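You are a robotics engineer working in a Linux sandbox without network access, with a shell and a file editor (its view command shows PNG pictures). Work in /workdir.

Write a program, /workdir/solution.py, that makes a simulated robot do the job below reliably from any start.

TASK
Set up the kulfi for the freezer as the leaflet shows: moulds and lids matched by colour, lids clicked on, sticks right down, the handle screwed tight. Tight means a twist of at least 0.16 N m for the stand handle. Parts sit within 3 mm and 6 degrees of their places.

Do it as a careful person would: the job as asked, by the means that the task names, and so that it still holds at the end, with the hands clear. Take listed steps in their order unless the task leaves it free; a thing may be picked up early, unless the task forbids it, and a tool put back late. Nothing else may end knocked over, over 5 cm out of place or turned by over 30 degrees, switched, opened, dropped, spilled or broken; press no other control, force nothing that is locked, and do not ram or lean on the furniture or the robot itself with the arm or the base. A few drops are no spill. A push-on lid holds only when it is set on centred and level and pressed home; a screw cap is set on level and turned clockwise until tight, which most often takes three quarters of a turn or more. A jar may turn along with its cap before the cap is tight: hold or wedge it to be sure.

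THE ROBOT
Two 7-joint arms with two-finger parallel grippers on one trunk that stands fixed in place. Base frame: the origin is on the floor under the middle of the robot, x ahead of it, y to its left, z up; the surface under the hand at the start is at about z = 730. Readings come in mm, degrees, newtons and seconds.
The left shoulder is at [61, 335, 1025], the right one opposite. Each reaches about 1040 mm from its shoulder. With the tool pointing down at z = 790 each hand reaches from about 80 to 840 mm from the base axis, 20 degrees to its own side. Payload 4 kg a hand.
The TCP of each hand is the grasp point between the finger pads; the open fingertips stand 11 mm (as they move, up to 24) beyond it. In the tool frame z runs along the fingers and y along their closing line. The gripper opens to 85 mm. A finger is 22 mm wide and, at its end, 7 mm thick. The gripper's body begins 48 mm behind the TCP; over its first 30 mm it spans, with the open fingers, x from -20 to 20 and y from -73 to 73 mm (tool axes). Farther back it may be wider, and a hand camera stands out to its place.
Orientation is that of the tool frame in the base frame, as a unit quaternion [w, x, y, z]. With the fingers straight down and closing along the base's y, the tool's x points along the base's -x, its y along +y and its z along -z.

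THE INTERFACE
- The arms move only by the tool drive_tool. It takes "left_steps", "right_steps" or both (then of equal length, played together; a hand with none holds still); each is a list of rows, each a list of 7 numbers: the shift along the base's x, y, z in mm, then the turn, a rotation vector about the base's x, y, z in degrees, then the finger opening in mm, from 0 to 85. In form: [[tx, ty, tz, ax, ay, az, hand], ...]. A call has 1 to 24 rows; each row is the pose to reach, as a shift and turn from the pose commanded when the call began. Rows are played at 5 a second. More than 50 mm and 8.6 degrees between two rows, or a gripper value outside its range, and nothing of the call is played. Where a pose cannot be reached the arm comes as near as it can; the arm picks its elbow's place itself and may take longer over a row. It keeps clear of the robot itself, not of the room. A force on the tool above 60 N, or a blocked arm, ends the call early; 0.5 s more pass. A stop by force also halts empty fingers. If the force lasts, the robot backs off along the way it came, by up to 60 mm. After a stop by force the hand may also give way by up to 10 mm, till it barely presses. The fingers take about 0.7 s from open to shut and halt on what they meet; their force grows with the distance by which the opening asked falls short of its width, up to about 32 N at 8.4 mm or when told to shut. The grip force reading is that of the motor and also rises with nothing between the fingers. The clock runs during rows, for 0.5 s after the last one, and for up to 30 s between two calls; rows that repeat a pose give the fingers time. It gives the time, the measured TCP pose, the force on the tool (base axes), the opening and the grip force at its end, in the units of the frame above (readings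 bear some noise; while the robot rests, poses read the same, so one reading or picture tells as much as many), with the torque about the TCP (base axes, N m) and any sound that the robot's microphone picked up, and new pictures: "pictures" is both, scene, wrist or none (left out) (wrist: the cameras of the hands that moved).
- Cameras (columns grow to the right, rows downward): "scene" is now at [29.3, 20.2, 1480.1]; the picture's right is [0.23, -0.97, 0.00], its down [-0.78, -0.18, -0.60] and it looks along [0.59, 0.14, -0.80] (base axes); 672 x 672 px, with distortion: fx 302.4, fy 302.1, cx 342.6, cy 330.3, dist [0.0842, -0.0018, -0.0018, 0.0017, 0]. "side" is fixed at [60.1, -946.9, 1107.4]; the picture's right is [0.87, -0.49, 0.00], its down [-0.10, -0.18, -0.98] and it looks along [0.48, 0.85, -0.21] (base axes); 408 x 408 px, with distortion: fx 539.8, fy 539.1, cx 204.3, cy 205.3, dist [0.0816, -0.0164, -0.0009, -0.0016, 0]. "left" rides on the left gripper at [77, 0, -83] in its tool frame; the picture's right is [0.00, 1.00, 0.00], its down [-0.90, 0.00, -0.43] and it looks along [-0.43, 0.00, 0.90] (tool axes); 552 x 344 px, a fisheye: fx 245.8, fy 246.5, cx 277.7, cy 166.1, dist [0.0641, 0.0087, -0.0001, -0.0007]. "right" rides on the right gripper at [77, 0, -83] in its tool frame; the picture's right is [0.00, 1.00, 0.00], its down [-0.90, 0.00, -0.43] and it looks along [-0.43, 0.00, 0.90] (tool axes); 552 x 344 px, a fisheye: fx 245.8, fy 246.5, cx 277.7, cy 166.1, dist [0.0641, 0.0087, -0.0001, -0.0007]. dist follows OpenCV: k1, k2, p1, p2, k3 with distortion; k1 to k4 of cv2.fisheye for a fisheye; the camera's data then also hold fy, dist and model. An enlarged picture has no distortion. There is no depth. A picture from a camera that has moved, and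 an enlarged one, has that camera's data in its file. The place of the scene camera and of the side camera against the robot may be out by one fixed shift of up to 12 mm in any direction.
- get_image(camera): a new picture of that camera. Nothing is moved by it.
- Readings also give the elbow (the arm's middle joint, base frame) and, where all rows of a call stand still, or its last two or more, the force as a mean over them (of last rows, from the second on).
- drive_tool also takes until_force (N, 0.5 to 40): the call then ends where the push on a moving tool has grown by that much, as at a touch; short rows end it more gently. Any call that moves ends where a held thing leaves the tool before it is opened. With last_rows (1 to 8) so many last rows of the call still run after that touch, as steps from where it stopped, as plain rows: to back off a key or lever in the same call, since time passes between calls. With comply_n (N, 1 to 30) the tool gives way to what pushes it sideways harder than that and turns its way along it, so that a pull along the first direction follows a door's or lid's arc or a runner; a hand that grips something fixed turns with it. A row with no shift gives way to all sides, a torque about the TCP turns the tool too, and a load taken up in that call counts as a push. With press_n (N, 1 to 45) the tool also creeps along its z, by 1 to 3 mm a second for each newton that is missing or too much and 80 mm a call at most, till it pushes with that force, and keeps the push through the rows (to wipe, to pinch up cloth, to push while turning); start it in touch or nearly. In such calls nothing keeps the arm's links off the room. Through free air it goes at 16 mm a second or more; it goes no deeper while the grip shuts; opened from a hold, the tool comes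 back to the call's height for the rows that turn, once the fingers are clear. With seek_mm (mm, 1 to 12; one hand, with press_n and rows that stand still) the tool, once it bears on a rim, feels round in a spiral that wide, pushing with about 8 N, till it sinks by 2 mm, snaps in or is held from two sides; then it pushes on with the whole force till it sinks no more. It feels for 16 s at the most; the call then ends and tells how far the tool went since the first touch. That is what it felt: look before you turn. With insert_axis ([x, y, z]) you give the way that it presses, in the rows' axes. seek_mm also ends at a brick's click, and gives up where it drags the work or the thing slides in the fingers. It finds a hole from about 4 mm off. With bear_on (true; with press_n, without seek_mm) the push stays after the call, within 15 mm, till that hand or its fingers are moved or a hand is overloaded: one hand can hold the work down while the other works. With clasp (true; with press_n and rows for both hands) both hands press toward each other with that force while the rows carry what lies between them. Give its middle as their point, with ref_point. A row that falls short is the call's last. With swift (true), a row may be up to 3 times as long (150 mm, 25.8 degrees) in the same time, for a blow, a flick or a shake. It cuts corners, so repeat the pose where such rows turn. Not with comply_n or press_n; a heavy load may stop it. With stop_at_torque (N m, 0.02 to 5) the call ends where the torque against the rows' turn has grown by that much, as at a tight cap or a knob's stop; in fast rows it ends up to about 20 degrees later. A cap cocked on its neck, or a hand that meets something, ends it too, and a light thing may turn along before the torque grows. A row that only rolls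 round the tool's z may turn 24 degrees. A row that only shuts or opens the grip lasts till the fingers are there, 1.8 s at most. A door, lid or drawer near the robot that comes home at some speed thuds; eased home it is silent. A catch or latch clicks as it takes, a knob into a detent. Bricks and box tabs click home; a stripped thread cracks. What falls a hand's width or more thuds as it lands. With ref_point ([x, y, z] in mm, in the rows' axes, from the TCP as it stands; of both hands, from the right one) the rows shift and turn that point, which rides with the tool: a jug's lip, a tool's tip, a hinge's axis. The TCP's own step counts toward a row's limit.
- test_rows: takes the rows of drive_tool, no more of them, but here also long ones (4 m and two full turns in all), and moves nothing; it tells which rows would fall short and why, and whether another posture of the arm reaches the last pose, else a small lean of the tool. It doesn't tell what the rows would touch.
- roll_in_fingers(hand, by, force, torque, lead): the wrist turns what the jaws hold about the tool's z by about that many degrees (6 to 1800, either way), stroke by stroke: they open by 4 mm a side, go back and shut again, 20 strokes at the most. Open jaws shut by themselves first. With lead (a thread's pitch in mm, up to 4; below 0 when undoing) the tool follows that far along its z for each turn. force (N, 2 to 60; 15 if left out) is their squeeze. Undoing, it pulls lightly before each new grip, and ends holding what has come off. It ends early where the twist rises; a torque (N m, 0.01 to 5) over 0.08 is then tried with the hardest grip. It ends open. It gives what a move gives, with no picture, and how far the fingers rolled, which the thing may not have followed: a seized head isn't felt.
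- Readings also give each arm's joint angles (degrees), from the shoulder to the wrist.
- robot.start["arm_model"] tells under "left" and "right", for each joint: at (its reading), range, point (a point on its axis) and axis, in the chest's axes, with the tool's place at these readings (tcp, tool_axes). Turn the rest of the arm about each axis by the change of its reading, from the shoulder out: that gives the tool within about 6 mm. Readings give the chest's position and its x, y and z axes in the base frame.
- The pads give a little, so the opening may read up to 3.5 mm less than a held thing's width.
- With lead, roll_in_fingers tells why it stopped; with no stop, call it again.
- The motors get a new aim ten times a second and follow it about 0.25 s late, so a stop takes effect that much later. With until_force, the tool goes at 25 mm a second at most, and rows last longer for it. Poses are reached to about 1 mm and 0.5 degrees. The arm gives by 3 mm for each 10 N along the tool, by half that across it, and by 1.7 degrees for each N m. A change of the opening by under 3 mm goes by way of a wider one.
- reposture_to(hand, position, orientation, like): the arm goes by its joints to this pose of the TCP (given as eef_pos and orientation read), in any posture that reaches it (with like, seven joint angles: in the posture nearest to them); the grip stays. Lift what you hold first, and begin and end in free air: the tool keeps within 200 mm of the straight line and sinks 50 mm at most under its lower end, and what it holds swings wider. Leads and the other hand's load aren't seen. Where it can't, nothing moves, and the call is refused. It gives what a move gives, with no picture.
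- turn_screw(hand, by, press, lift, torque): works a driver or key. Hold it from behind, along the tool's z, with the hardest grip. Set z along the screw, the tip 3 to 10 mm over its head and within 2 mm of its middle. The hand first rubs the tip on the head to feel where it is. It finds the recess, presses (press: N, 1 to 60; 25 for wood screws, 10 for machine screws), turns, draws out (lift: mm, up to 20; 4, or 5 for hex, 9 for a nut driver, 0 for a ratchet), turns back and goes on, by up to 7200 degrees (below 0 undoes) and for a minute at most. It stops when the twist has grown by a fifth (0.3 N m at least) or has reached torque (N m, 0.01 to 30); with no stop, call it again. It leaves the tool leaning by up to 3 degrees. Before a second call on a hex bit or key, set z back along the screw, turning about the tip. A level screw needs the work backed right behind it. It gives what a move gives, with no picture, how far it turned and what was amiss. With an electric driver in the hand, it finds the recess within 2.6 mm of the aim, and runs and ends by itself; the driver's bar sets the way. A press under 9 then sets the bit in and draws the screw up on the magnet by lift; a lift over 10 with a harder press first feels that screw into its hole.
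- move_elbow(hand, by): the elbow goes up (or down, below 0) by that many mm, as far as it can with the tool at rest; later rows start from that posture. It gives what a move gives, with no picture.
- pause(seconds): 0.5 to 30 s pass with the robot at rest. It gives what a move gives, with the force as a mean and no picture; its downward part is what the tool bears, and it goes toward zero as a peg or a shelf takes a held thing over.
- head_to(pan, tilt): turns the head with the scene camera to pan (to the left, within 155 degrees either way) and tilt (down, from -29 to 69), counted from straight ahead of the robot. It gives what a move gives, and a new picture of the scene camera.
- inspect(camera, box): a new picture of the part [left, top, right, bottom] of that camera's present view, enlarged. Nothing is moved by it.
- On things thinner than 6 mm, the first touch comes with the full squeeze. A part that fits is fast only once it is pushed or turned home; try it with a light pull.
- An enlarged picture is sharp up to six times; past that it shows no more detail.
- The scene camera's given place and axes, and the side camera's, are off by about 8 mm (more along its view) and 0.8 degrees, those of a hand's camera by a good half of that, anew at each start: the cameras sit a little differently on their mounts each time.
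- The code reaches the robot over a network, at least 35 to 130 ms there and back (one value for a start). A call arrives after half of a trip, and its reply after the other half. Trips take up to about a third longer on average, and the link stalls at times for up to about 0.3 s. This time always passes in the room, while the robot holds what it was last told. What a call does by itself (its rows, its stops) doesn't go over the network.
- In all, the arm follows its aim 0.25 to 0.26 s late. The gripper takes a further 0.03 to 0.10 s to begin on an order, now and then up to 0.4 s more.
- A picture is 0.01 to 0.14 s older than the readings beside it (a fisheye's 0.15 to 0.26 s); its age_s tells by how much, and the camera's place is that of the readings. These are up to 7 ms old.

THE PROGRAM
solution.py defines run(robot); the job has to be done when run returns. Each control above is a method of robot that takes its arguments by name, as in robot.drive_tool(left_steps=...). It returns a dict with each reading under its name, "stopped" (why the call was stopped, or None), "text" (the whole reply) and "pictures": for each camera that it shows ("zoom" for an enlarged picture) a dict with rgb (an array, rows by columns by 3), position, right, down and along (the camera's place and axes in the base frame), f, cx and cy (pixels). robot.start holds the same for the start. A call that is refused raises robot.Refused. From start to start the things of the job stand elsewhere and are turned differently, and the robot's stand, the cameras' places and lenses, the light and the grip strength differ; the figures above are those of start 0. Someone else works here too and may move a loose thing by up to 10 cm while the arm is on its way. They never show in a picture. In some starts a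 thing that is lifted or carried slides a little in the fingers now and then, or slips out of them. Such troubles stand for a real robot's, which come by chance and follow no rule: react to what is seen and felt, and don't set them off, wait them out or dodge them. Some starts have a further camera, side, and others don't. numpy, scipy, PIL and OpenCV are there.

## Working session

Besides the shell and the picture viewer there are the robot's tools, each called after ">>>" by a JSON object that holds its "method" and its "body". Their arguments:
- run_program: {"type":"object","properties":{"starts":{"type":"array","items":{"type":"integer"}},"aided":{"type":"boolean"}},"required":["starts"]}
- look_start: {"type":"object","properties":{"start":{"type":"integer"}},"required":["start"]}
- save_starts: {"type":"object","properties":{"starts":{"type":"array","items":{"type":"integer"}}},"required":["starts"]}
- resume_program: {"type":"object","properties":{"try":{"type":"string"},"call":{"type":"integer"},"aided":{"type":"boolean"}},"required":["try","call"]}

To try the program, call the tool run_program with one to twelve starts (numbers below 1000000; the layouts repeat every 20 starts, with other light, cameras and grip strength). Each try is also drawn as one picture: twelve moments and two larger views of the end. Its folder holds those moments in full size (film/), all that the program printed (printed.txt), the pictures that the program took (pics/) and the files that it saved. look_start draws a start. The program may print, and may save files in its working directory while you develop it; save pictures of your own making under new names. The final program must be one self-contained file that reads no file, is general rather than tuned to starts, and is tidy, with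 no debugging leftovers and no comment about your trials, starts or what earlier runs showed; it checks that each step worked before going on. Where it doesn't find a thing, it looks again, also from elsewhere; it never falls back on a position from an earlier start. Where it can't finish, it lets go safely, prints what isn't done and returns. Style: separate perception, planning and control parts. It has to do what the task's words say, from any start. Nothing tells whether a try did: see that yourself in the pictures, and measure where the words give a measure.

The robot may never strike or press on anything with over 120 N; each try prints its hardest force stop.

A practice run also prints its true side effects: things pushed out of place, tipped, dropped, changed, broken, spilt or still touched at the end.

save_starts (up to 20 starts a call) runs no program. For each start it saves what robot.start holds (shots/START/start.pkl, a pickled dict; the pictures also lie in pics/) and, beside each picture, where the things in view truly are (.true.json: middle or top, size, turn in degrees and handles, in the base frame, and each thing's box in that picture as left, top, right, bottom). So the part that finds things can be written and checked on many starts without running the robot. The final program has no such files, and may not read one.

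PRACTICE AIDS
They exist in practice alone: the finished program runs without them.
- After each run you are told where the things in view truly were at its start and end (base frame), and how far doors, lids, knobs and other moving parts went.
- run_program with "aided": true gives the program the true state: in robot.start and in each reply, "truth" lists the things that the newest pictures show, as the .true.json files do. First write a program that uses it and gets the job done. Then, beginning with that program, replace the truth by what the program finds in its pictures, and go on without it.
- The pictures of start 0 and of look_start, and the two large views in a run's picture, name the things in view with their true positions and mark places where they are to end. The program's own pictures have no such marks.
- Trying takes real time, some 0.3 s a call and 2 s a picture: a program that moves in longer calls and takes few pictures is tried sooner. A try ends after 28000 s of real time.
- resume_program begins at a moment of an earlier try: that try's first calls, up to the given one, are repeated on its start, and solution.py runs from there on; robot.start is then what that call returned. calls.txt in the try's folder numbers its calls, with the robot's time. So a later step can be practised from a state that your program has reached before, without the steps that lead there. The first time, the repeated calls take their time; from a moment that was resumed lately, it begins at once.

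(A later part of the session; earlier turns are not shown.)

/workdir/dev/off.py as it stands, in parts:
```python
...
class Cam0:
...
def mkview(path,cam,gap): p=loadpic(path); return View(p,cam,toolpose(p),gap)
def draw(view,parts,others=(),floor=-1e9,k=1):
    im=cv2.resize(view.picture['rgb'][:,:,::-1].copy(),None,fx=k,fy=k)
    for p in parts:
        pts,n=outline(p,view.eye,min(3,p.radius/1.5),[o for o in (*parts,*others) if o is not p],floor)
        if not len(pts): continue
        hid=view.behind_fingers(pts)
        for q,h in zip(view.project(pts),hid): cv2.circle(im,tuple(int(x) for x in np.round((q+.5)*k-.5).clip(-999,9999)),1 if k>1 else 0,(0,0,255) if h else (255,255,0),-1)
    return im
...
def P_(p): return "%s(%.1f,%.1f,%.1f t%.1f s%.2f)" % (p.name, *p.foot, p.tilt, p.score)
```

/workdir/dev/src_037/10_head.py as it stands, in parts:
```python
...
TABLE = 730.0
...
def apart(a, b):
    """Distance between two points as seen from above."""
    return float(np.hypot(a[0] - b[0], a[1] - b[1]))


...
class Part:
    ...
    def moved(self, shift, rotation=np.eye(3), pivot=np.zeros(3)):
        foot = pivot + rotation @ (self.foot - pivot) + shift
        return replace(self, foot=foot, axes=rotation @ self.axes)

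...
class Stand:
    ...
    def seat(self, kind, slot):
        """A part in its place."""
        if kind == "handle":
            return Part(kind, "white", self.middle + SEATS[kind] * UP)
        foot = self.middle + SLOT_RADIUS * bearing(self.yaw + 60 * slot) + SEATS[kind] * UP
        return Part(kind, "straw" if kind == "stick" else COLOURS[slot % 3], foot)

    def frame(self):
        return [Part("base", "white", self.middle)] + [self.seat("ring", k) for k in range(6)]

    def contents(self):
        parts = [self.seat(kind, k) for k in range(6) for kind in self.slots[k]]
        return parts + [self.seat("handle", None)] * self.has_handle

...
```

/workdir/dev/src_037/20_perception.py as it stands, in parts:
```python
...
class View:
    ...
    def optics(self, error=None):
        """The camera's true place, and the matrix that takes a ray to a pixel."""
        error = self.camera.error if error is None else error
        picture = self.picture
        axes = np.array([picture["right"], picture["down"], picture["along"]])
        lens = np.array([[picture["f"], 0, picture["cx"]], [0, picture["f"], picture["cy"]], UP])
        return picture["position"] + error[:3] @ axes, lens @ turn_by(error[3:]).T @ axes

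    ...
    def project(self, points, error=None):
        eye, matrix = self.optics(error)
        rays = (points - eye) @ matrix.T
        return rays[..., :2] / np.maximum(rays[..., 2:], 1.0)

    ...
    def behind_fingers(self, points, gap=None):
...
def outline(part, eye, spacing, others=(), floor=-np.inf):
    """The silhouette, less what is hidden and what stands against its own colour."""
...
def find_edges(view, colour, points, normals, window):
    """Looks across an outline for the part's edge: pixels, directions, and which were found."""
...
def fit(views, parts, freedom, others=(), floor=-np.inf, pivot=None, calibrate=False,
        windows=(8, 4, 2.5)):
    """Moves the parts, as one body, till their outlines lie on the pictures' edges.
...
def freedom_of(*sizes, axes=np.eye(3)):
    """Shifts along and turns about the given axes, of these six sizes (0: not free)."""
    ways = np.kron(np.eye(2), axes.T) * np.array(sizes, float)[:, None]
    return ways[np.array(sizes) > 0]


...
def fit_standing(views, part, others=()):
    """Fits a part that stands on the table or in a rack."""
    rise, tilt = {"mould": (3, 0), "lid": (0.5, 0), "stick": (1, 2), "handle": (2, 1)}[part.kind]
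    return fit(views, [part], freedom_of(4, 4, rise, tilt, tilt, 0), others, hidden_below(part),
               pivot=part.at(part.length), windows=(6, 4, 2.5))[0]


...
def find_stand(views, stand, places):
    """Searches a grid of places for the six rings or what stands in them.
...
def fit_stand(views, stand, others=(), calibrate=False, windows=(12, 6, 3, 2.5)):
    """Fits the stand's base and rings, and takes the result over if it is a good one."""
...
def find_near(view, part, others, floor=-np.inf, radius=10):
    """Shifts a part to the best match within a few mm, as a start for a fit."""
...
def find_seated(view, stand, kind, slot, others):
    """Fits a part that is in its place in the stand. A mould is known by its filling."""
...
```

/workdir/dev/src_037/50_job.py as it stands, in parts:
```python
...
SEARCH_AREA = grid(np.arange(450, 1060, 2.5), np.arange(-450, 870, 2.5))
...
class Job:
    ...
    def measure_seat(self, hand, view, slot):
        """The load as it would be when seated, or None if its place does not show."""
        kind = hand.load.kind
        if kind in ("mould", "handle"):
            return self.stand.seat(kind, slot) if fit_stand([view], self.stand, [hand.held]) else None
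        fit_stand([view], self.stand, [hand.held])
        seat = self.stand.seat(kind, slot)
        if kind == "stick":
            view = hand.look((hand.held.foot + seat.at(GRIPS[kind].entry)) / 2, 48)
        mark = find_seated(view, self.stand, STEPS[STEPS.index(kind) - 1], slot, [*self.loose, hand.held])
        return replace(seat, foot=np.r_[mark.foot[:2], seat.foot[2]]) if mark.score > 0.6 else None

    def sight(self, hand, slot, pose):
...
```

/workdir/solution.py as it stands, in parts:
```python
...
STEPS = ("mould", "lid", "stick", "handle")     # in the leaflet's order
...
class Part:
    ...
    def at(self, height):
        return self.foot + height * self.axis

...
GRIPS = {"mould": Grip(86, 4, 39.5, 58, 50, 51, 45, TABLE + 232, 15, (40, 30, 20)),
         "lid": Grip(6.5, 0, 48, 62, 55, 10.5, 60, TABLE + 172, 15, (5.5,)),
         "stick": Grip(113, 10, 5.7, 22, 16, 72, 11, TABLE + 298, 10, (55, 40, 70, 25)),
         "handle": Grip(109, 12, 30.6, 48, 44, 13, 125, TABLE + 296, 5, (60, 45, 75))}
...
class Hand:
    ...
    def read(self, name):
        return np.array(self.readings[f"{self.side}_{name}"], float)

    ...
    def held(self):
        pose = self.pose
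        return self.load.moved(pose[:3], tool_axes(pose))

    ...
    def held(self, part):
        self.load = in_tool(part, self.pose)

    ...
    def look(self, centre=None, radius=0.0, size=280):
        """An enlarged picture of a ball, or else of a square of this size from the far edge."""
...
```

View /workdir/dev/v/m58.png

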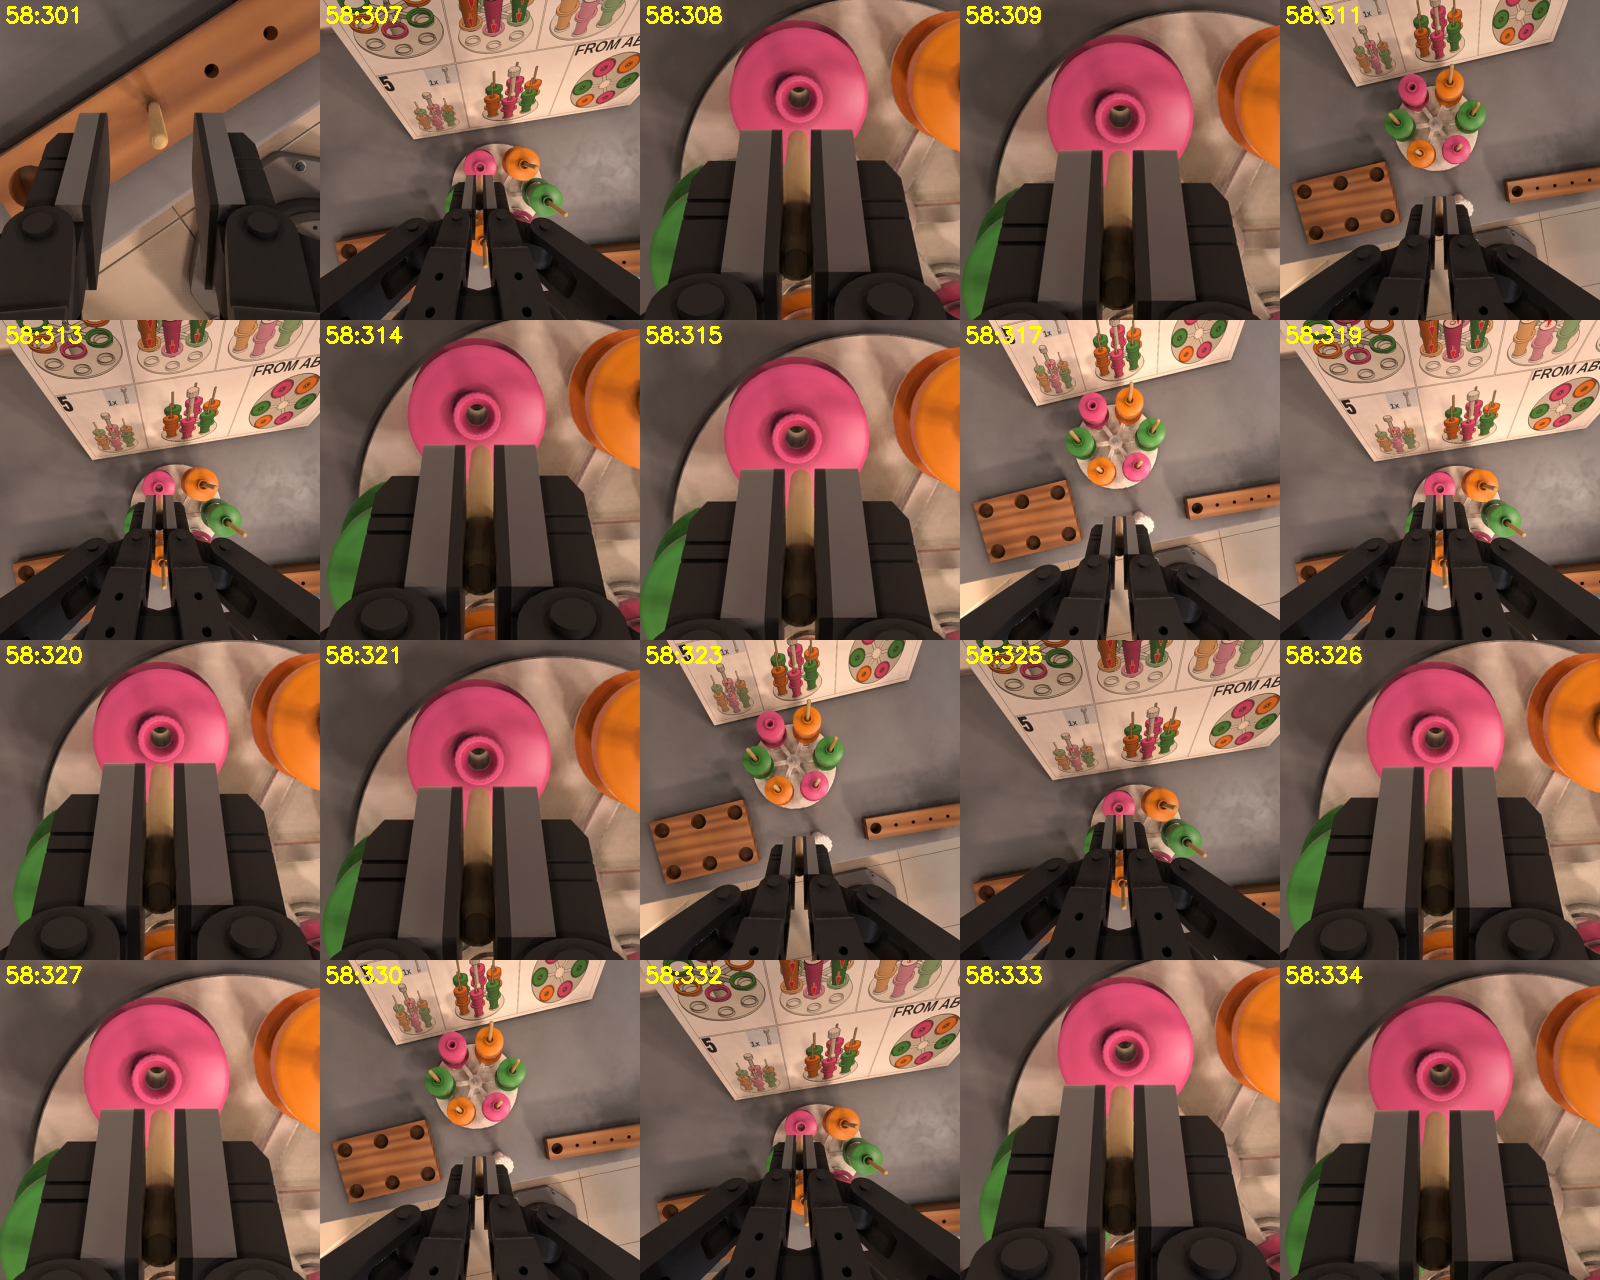

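```bash
cd /workdir; cat dev/off.py; cat py 2>/dev/null || cat dev/py; python3 - <<'E'
import glob,cv2,numpy as np
def sheet(items,out,cols=5,sz=320):
    t=[]
    for s,n in items:
        im=cv2.resize(cv2.imread(f'runs/039_start{s}/pics/{n:03d}_zoom.png'),(sz,sz),interpolation=cv2.INTER_AREA)
        cv2.putText(im,f'{s}:{n}',(5,22),0,0.7,(0,255,255),2); t.append(im)
    while len(t)%cols: t.append(np.zeros_like(t[0]))
    cv2.imwrite(out,np.vstack([np.hstack(t[i:i+cols]) for i in range(0,len(t),cols)]))
sheet([(53,n) for n in (37,148,161,168,173)]+[(59,n) for n in (37,163,173,181,186)],'dev/v/m53.png')
E
```

```text
import sys,glob,json,time,pickle
import numpy as np
np.set_printoptions(suppress=True,precision=2,linewidth=200)
for f in sorted(glob.glob('/workdir/dev/src/*.py')): exec(compile(open(f).read(),f,'exec'))
def loadpic(path):
    d=json.load(open(path[:-4]+'.json'))
    d={k:(np.array(v) if isinstance(v,list) else v) for k,v in d.items()}
    d['rgb']=cv2.imread(path)[:,:,::-1].copy(); return d
class Cam0:
    def __init__(s): s.error=np.zeros(6)
def toolpose(p):
    a=np.radians(25.5); y=p['right']; z=np.cos(a)*p['along']-np.sin(a)*p['down']; x=np.cross(y,z)
    R=np.c_[x,y,z]; e=Rotation.from_matrix(R*[1,-1,-1]).as_euler('ZYX',degrees=True)
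    return np.r_[p['position']-R@[77,0,-83],e[0],-e[1],e[2]]
def mkview(path,cam,gap): p=loadpic(path); return View(p,cam,toolpose(p),gap)
def draw(view,parts,others=(),floor=-1e9,k=1):
    im=cv2.resize(view.picture['rgb'][:,:,::-1].copy(),None,fx=k,fy=k)
    for p in parts:
        pts,n=outline(p,view.eye,min(3,p.radius/1.5),[o for o in (*parts,*others) if o is not p],floor)
        if not len(pts): continue
        hid=view.behind_fingers(pts)
        for q,h in zip(view.project(pts),hid): cv2.circle(im,tuple(int(x) for x in np.round((q+.5)*k-.5).clip(-999,9999)),1 if k>1 else 0,(0,0,255) if h else (255,255,0),-1)
    return im
def sheet(ims,cols,out='/workdir/dev/v/a.png',scale=1):
    ims=list(ims)+[np.zeros_like(ims[0])]*(-len(ims)%cols)
    cv2.imwrite(out,cv2.resize(np.vstack([np.hstack(ims[i:i+cols]) for i in range(0,len(ims),cols)]),None,fx=scale,fy=scale,interpolation=cv2.INTER_AREA))
def rundir(r): return glob.glob(f'/workdir/runs/{r}')[0]
def getview(d,n,cams=None):
    k=pickle.load(open(f'{rundir(d)}/v{n:03d}.pkl','rb')); pic=dict(k['pic'],rgb=cv2.imread(f'{rundir(d)}/v{n:03d}.png')[:,:,::-1].copy())
    if cams is None: c=Cam0(); c.error=k['error']
    else: c=cams[k['side']]
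    v=View(pic,c,k['pose'],k['gap']); v.n=n; v.k=k; v.load=k['load'] and Part(**k['load'])
    if k['job']: v.stand=Stand(**k['job']['stand']); v.loose=[Part(**p) for p in k['job']['loose']]
    return v
def P_(p): return "%s(%.1f,%.1f,%.1f t%.1f s%.2f)" % (p.name, *p.foot, p.tilt, p.score)
#!/bin/bash
cd /workdir/dev; PYTHONPATH=/workdir/dev:$PYTHONPATH exec python3 "$@"
```

View /workdir/dev/v/m53.png

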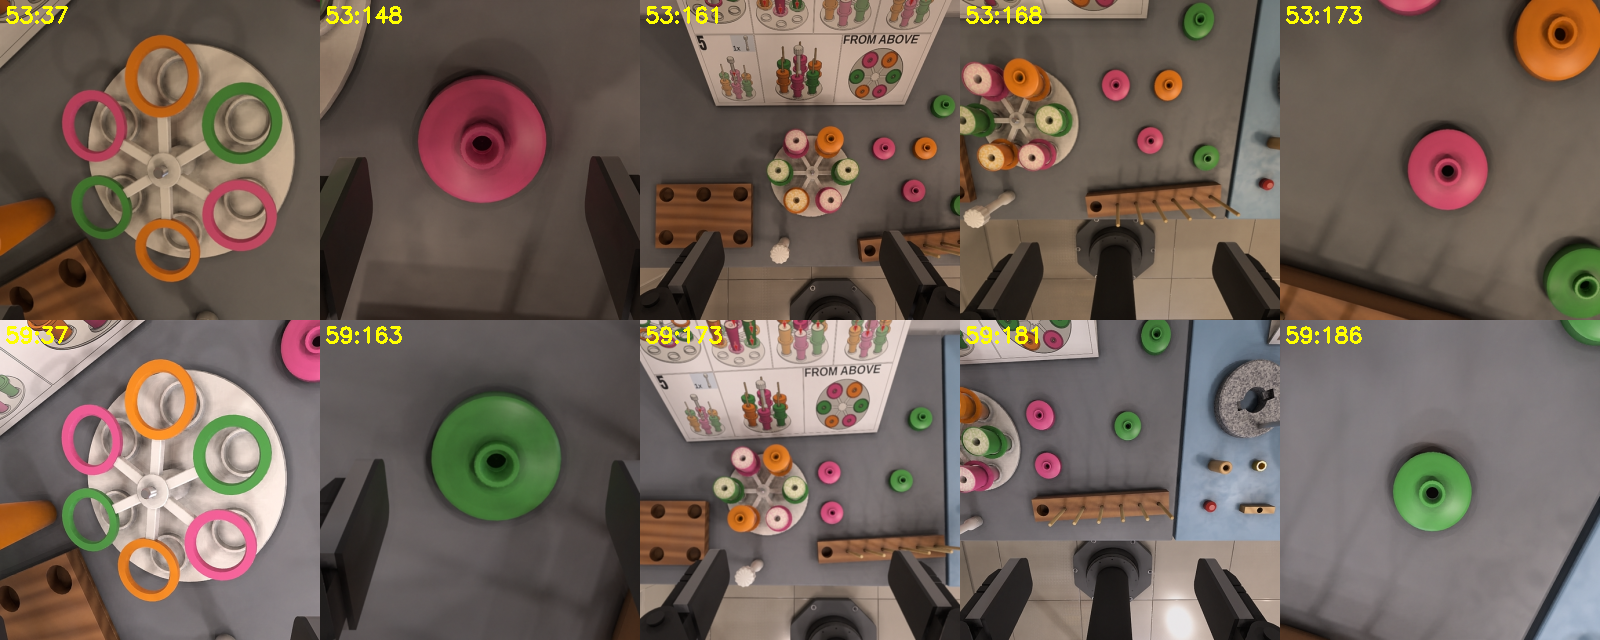

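```bash
cd /workdir; cat > /tmp/p.py <<'E'
from off import *
def centre(s,n,colour):
    v=mkview(f'/workdir/runs/039_start{s}/pics/{n:03d}_zoom.png',Cam0(),62 if n in (148,163) else 85)
    eye,M=v.optics(); h,w=v.rgb.shape[:2]
    ray=np.linalg.inv(M)@[w/2,h/2,1]; p=eye+ray*(TABLE+10-eye[2])/ray[2]
    lid=Part('lid',colour,np.r_[p[:2],TABLE])
    return P_(fit_standing([v],find_near(v,lid,[],radius=20)))
for s,ns,c in ((53,(148,173,175,182),'pink'),(59,(163,186,188,196),'green')):
    for n in ns: print(s,n,centre(s,n,c))
# start 58
st=Stand(np.array([717,208,TABLE]),25.0)
print([ (k,st.seat('lid',k).colour,st.seat('lid',k).foot) for k in range(6)])
E
./py /tmp/p.py 2>/dev/null || dev/py /tmp/p.py
```

```text
53 148 pink lid(646.9,0.0,727.9 t0.0 s1.00)
53 173 pink lid(657.0,-86.2,730.6 t0.0 s0.43)
53 175 pink lid(652.0,-85.0,730.4 t0.0 s0.62)
53 182 pink lid(608.2,70.9,730.0 t0.0 s0.12)
59 163 green lid(664.6,-68.9,730.1 t0.0 s0.98)
59 186 green lid(716.9,-46.2,730.8 t0.0 s1.00)
59 188 green lid(722.3,-46.1,730.5 t0.0 s0.72)
59 196 green lid(628.3,209.5,730.1 t0.0 s0.28)
[(0, 'green', array([774.1 , 234.62, 812.6 ])), (1, 'orange', array([722.49, 270.76, 812.6 ])), (2, 'pink', array([665.39, 244.14, 812.6 ])), (3, 'green', array([659.9 , 181.38, 812.6 ])), (4, 'orange', array([711.51, 145.24, 812.6 ])), (5, 'pink', array([768.61, 171.86, 812.6 ]))]
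```

```bash
cd /workdir; cat > /tmp/p.py <<'E'
from off import *
st=Stand(np.array([716.5,207.5,TABLE]),85.0)
for k in range(6): st.slots[k]=['mould','lid']+['stick']*(k!=5)
cam=Cam0()
D='/workdir/runs/039_start58/pics/%03d_zoom.png'
vs=[mkview(D%n,cam,5.7) for n in (311,317,323,330,307,313)]
print(fit_stand(vs,st,calibrate=True,windows=(20,12,6,3,2.5)),st.middle,st.yaw,cam.error)
ims=[]
for n in (309,315,321,327,334,372):
    v=mkview(D%n,cam,5.7)
    m=find_seated(v,st,'lid',5,[])
    others=[o for o in (*st.frame(),*st.contents()) if o.kind!='lid' or apart(o.foot,st.seat('lid',5).foot)>1]
    pts,nr=outline(m,v.eye,1.5,others)
    print(n,P_(m),len(pts),(~v.behind_fingers(pts)).sum(),v.pose)
    ims.append(draw(v,[m],others))
sheet(ims,3)
E
./py /tmp/p.py 2>/dev/null || dev/py /tmp/p.py; grep -h "SEATED .* lid" runs/03[5-8]*/log.txt | awk '{print $NF}' | sort | uniq -c | head -40
```

```text
True [715.7  198.31 730.  ] 85.20263918429839 [10.25  5.93  2.37  0.05  0.27  0.03]
309 pink lid(771.7,224.9,812.2 t0.0 s0.66) 73 59 [761.38 236.76 979.29  -7.96  22.44  -0.08]
315 pink lid(773.3,224.8,812.6 t0.0 s0.43) 100 87 [760.39 236.04 978.66  -7.82  22.93  -0.42]
321 pink lid(771.8,224.8,812.3 t0.0 s0.67) 74 60 [761.53 237.12 983.43  -7.76  23.27  -0.42]
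327 pink lid(773.5,224.6,812.6 t0.0 s0.43) 100 87 [760.66 235.27 978.46  -7.84  22.94  -0.2 ]
334 pink lid(771.6,224.9,812.3 t0.0 s0.65) 74 60 [759.65 238.63 983.26  -8.12  23.08  -0.19]
372 pink lid(772.7,224.8,812.5 t0.0 s0.51) 100 86 [758.61 236.65 978.64  -8.06  24.68  -0.14]
      1 s0.77
      1 s0.85
      1 s0.89
      1 s0.93
      3 s0.94
      6 s0.95
      1 s0.96
     25 s0.97
      3 s0.98
      1 s0.99
      2 s1.00
```

View /workdir/dev/v/a.png

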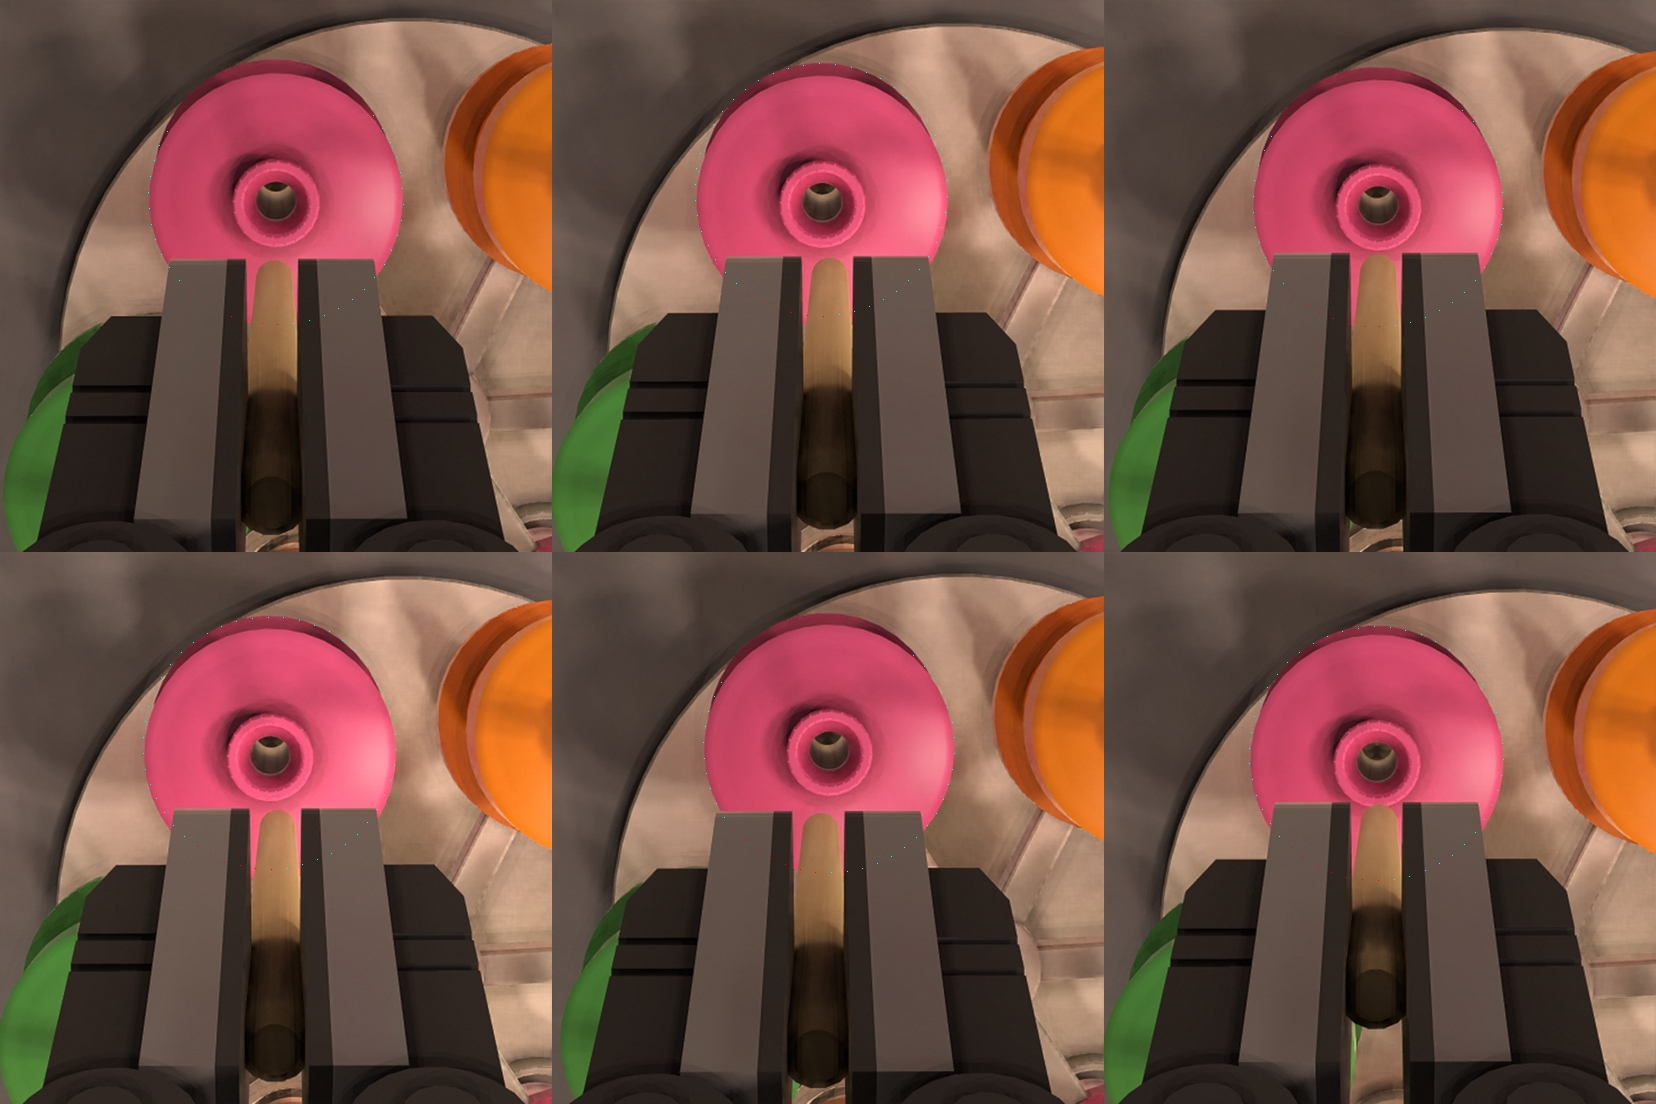

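```bash
cd /workdir; cat > /tmp/p58.py <<'E'
from off import *
D='/workdir/runs/039_start58/pics/%03d_zoom.png'
st=Stand(np.array([715,207,TABLE]),85.0)
cam=Cam0()
vs=[mkview(D%n,cam,85) for n in (7,9,12,15,17,20)]
find_stand(vs[:3],st,SEARCH_AREA)
print(fit_stand(vs,st,calibrate=True,windows=(30,20,12,6,3,2.5)),st.middle,st.yaw,cam.error)
for k in range(6): st.slots[k]=['mould','lid']+['stick']*(k!=5)
ims=[]
for w,n in ((307,309),(313,315),(319,321),(325,327),(332,334),(370,372)):
    ok=fit_stand([mkview(D%w,cam,5.7)],st)
    v=mkview(D%n,cam,5.7)
    m=find_seated(v,st,'lid',5,[])
    seat=st.seat('lid',5)
    others=[o for o in (*st.frame(),*st.contents()) if o.kind!='lid' or apart(o.foot,seat.foot)>1]
    near=find_near(v,seat,others,radius=7)
    direct=fit([v],[seat],freedom_of(3,3,.5,0,0,0),others,windows=(5,3,2.5))[0]
    both=fit([v],[near,st.seat('ring',5).moved(near.foot-seat.foot)],freedom_of(3,3,.5,0,0,0),[o for o in others if o.kind!='ring'],windows=(12,5,3,2.5))
    print(n,ok,'seat',seat.foot,'near',near.foot-seat.foot,P_(m),'direct',P_(direct),'both',[P_(b) for b in both])
    ims.append(draw(v,[m],others,k=2))
sheet(ims,3,scale=.5)
E
dev/py /tmp/p58.py
```

```text
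True [715.22 208.04 730.  ] 85.15383656612343 [ 0.48  6.19  1.37 -0.17  0.29  0.04]
309 True seat [772.59 234.79 812.6 ] near [ 0. -1.  0.] pink lid(771.9,234.7,812.4 t0.0 s0.70) direct pink lid(772.3,234.7,812.5 t0.0 s0.64) both ['pink lid(772.7,235.0,812.6 t0.0 s0.42)', 'pink ring(772.7,235.0,780.6 t0.0 s0.96)']
315 True seat [772.39 234.75 812.6 ] near [0. 0. 0.] pink lid(773.3,234.7,812.5 t0.0 s0.54) direct pink lid(773.3,234.7,812.5 t0.0 s0.54) both ['pink lid(772.6,234.9,812.5 t0.0 s0.52)', 'pink ring(772.6,234.9,780.5 t0.0 s0.94)']
321 True seat [772.53 234.58 812.6 ] near [ 0. -1.  0.] pink lid(773.4,234.4,812.5 t0.0 s0.54) direct pink lid(773.7,234.5,812.4 t0.0 s0.54) both ['pink lid(772.7,234.8,812.6 t0.0 s0.47)', 'pink ring(772.7,234.8,780.6 t0.0 s0.96)']
327 True seat [772.52 234.5  812.6 ] near [0. 0. 0.] pink lid(773.0,234.5,812.5 t0.0 s0.47) direct pink lid(773.0,234.5,812.5 t0.0 s0.47) both ['pink lid(772.7,234.7,812.5 t0.0 s0.50)', 'pink ring(772.7,234.7,780.5 t0.0 s0.94)']
334 True seat [772.47 234.66 812.6 ] near [0. 0. 0.] pink lid(773.4,234.6,812.5 t0.0 s0.50) direct pink lid(773.4,234.6,812.5 t0.0 s0.50) both ['pink lid(772.6,234.9,812.7 t0.0 s0.40)', 'pink ring(772.6,234.9,780.7 t0.0 s0.96)']
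372 True seat [772.52 234.57 812.6 ] near [0. 0. 0.] pink lid(772.9,234.5,812.4 t0.0 s0.60) direct pink lid(772.9,234.5,812.4 t0.0 s0.60) both ['pink lid(772.7,234.8,812.5 t0.0 s0.49)', 'pink ring(772.7,234.8,780.5 t0.0 s0.94)']
```

```bash
cd /workdir; cat >> /tmp/p58.py <<'E'
ims=[]
for w,n in ((307,309),(325,327)):
    fit_stand([mkview(D%w,cam,5.7)],st); v=mkview(D%n,cam,5.7); m=find_seated(v,st,'lid',5,[]); seat=st.seat('lid',5)
    others=[o for o in (*st.frame(),*st.contents()) if o.kind!='lid' or apart(o.foot,seat.foot)>1]
    pts,nr=outline(m,v.eye,1.5,others); seen=~v.behind_fingers(pts)
    e,a,f=find_edges(v,'pink',pts[seen],nr[seen],2.5); px=v.project(pts[seen]); miss=((px-e)*a).sum(1)
    k=2; im=cv2.resize(v.picture['rgb'][:,:,::-1].copy(),None,fx=k,fy=k)
    for p,ok,ms in zip(px,f,miss): cv2.circle(im,tuple(int(x) for x in (p+.5)*k),3,(0,255,0) if ok and abs(ms)<2 else (255,0,0),-1)
    ims.append(im[60:760,200:900])
sheet(ims,2)
E
dev/py /tmp/p58.py >/dev/null
```

```text
(no output)
```

View /workdir/dev/v/a.png

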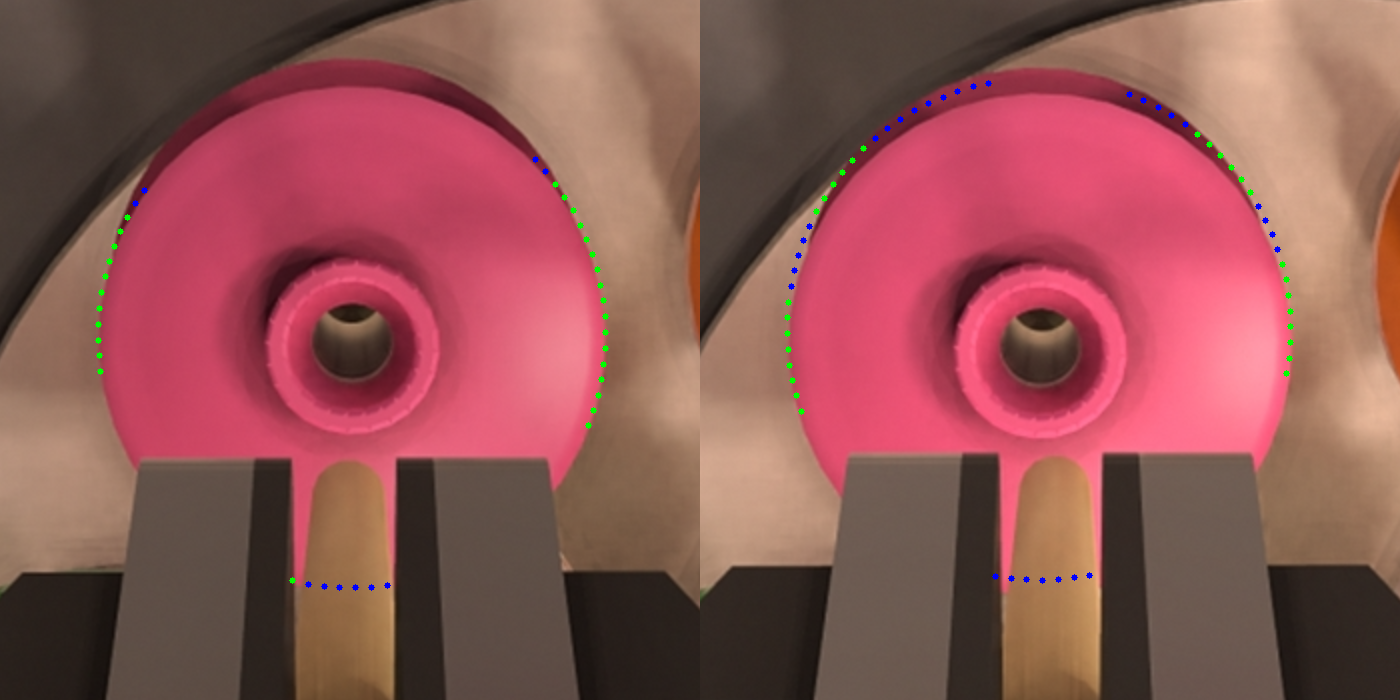

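```bash
cd /workdir; cat dev/sub.py; python3 - <<'E'
p='/workdir/dev/src/50_job.py'; s=open(p).read()
old='''        if kind in ("mould", "handle"):
            return self.stand.seat(kind, slot) if fit_stand([view], self.stand, [hand.held]) else None
        fit_stand([view], self.stand, [hand.held])
        seat = self.stand.seat(kind, slot)
        if kind == "stick":
            view = hand.look((hand.held.foot + seat.at(GRIPS[kind].entry)) / 2, 48)
        mark = find_seated(view, self.stand, STEPS[STEPS.index(kind) - 1], slot, [*self.loose, hand.held])
        return replace(seat, foot=np.r_[mark.foot[:2], seat.foot[2]]) if mark.score > 0.6 else None
'''
new='''        stand_shows = fit_stand([view], self.stand, [hand.held])
        seat = self.stand.seat(kind, slot)
        if kind in ("mould", "handle"):
            return seat if stand_shows else None
        if kind == "stick":
            view = hand.look((hand.held.foot + seat.at(GRIPS[kind].entry)) / 2, 48)
        mark = find_seated(view, self.stand, STEPS[STEPS.index(kind) - 1], slot, [*self.loose, hand.held])
        least = 0.4 if stand_shows and apart(mark.foot, seat.foot) < 1.5 else 0.6      # two fits agree
        return replace(seat, foot=np.r_[mark.foot[:2], seat.foot[2]]) if mark.score > least else None
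'''
assert s.count(old)==1; open(p,'w').write(s.replace(old,new))
E
dev/py sim1.py 2>&1 | tail -3; dev/build.sh final; awk 'length>110' solution.py | wc -l; diff dev/final_039.py solution.py; cp solution.py dev/final_040.py
```

```text
def sub(p,pairs):
    s=open(p).read()
    for a,b in pairs:
        assert s.count(a)==1,(p,a,s.count(a))
        s=s.replace(a,b)
    open(p,'w').write(s)
   [ 610.  130. 1030.    0.   10.    0.] [-28.21  -0.   117.29] [ 0.26  0.   -0.97]
Done. The handle is tightened to 0.50 N m.
258 1982
0
1753,1755c1753
<         if kind in ("mould", "handle"):
<             return self.stand.seat(kind, slot) if fit_stand([view], self.stand, [hand.held]) else None
<         fit_stand([view], self.stand, [hand.held])
---
>         stand_shows = fit_stand([view], self.stand, [hand.held])
1756a1755,1756
>         if kind in ("mould", "handle"):
>             return seat if stand_shows else None
1760c1760,1761
<         return replace(seat, foot=np.r_[mark.foot[:2], seat.foot[2]]) if mark.score > 0.6 else None
---
>         least = 0.4 if stand_shows and apart(mark.foot, seat.foot) < 1.5 else 0.6      # two fits agree
>         return replace(seat, foot=np.r_[mark.foot[:2], seat.foot[2]]) if mark.score > least else None
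```

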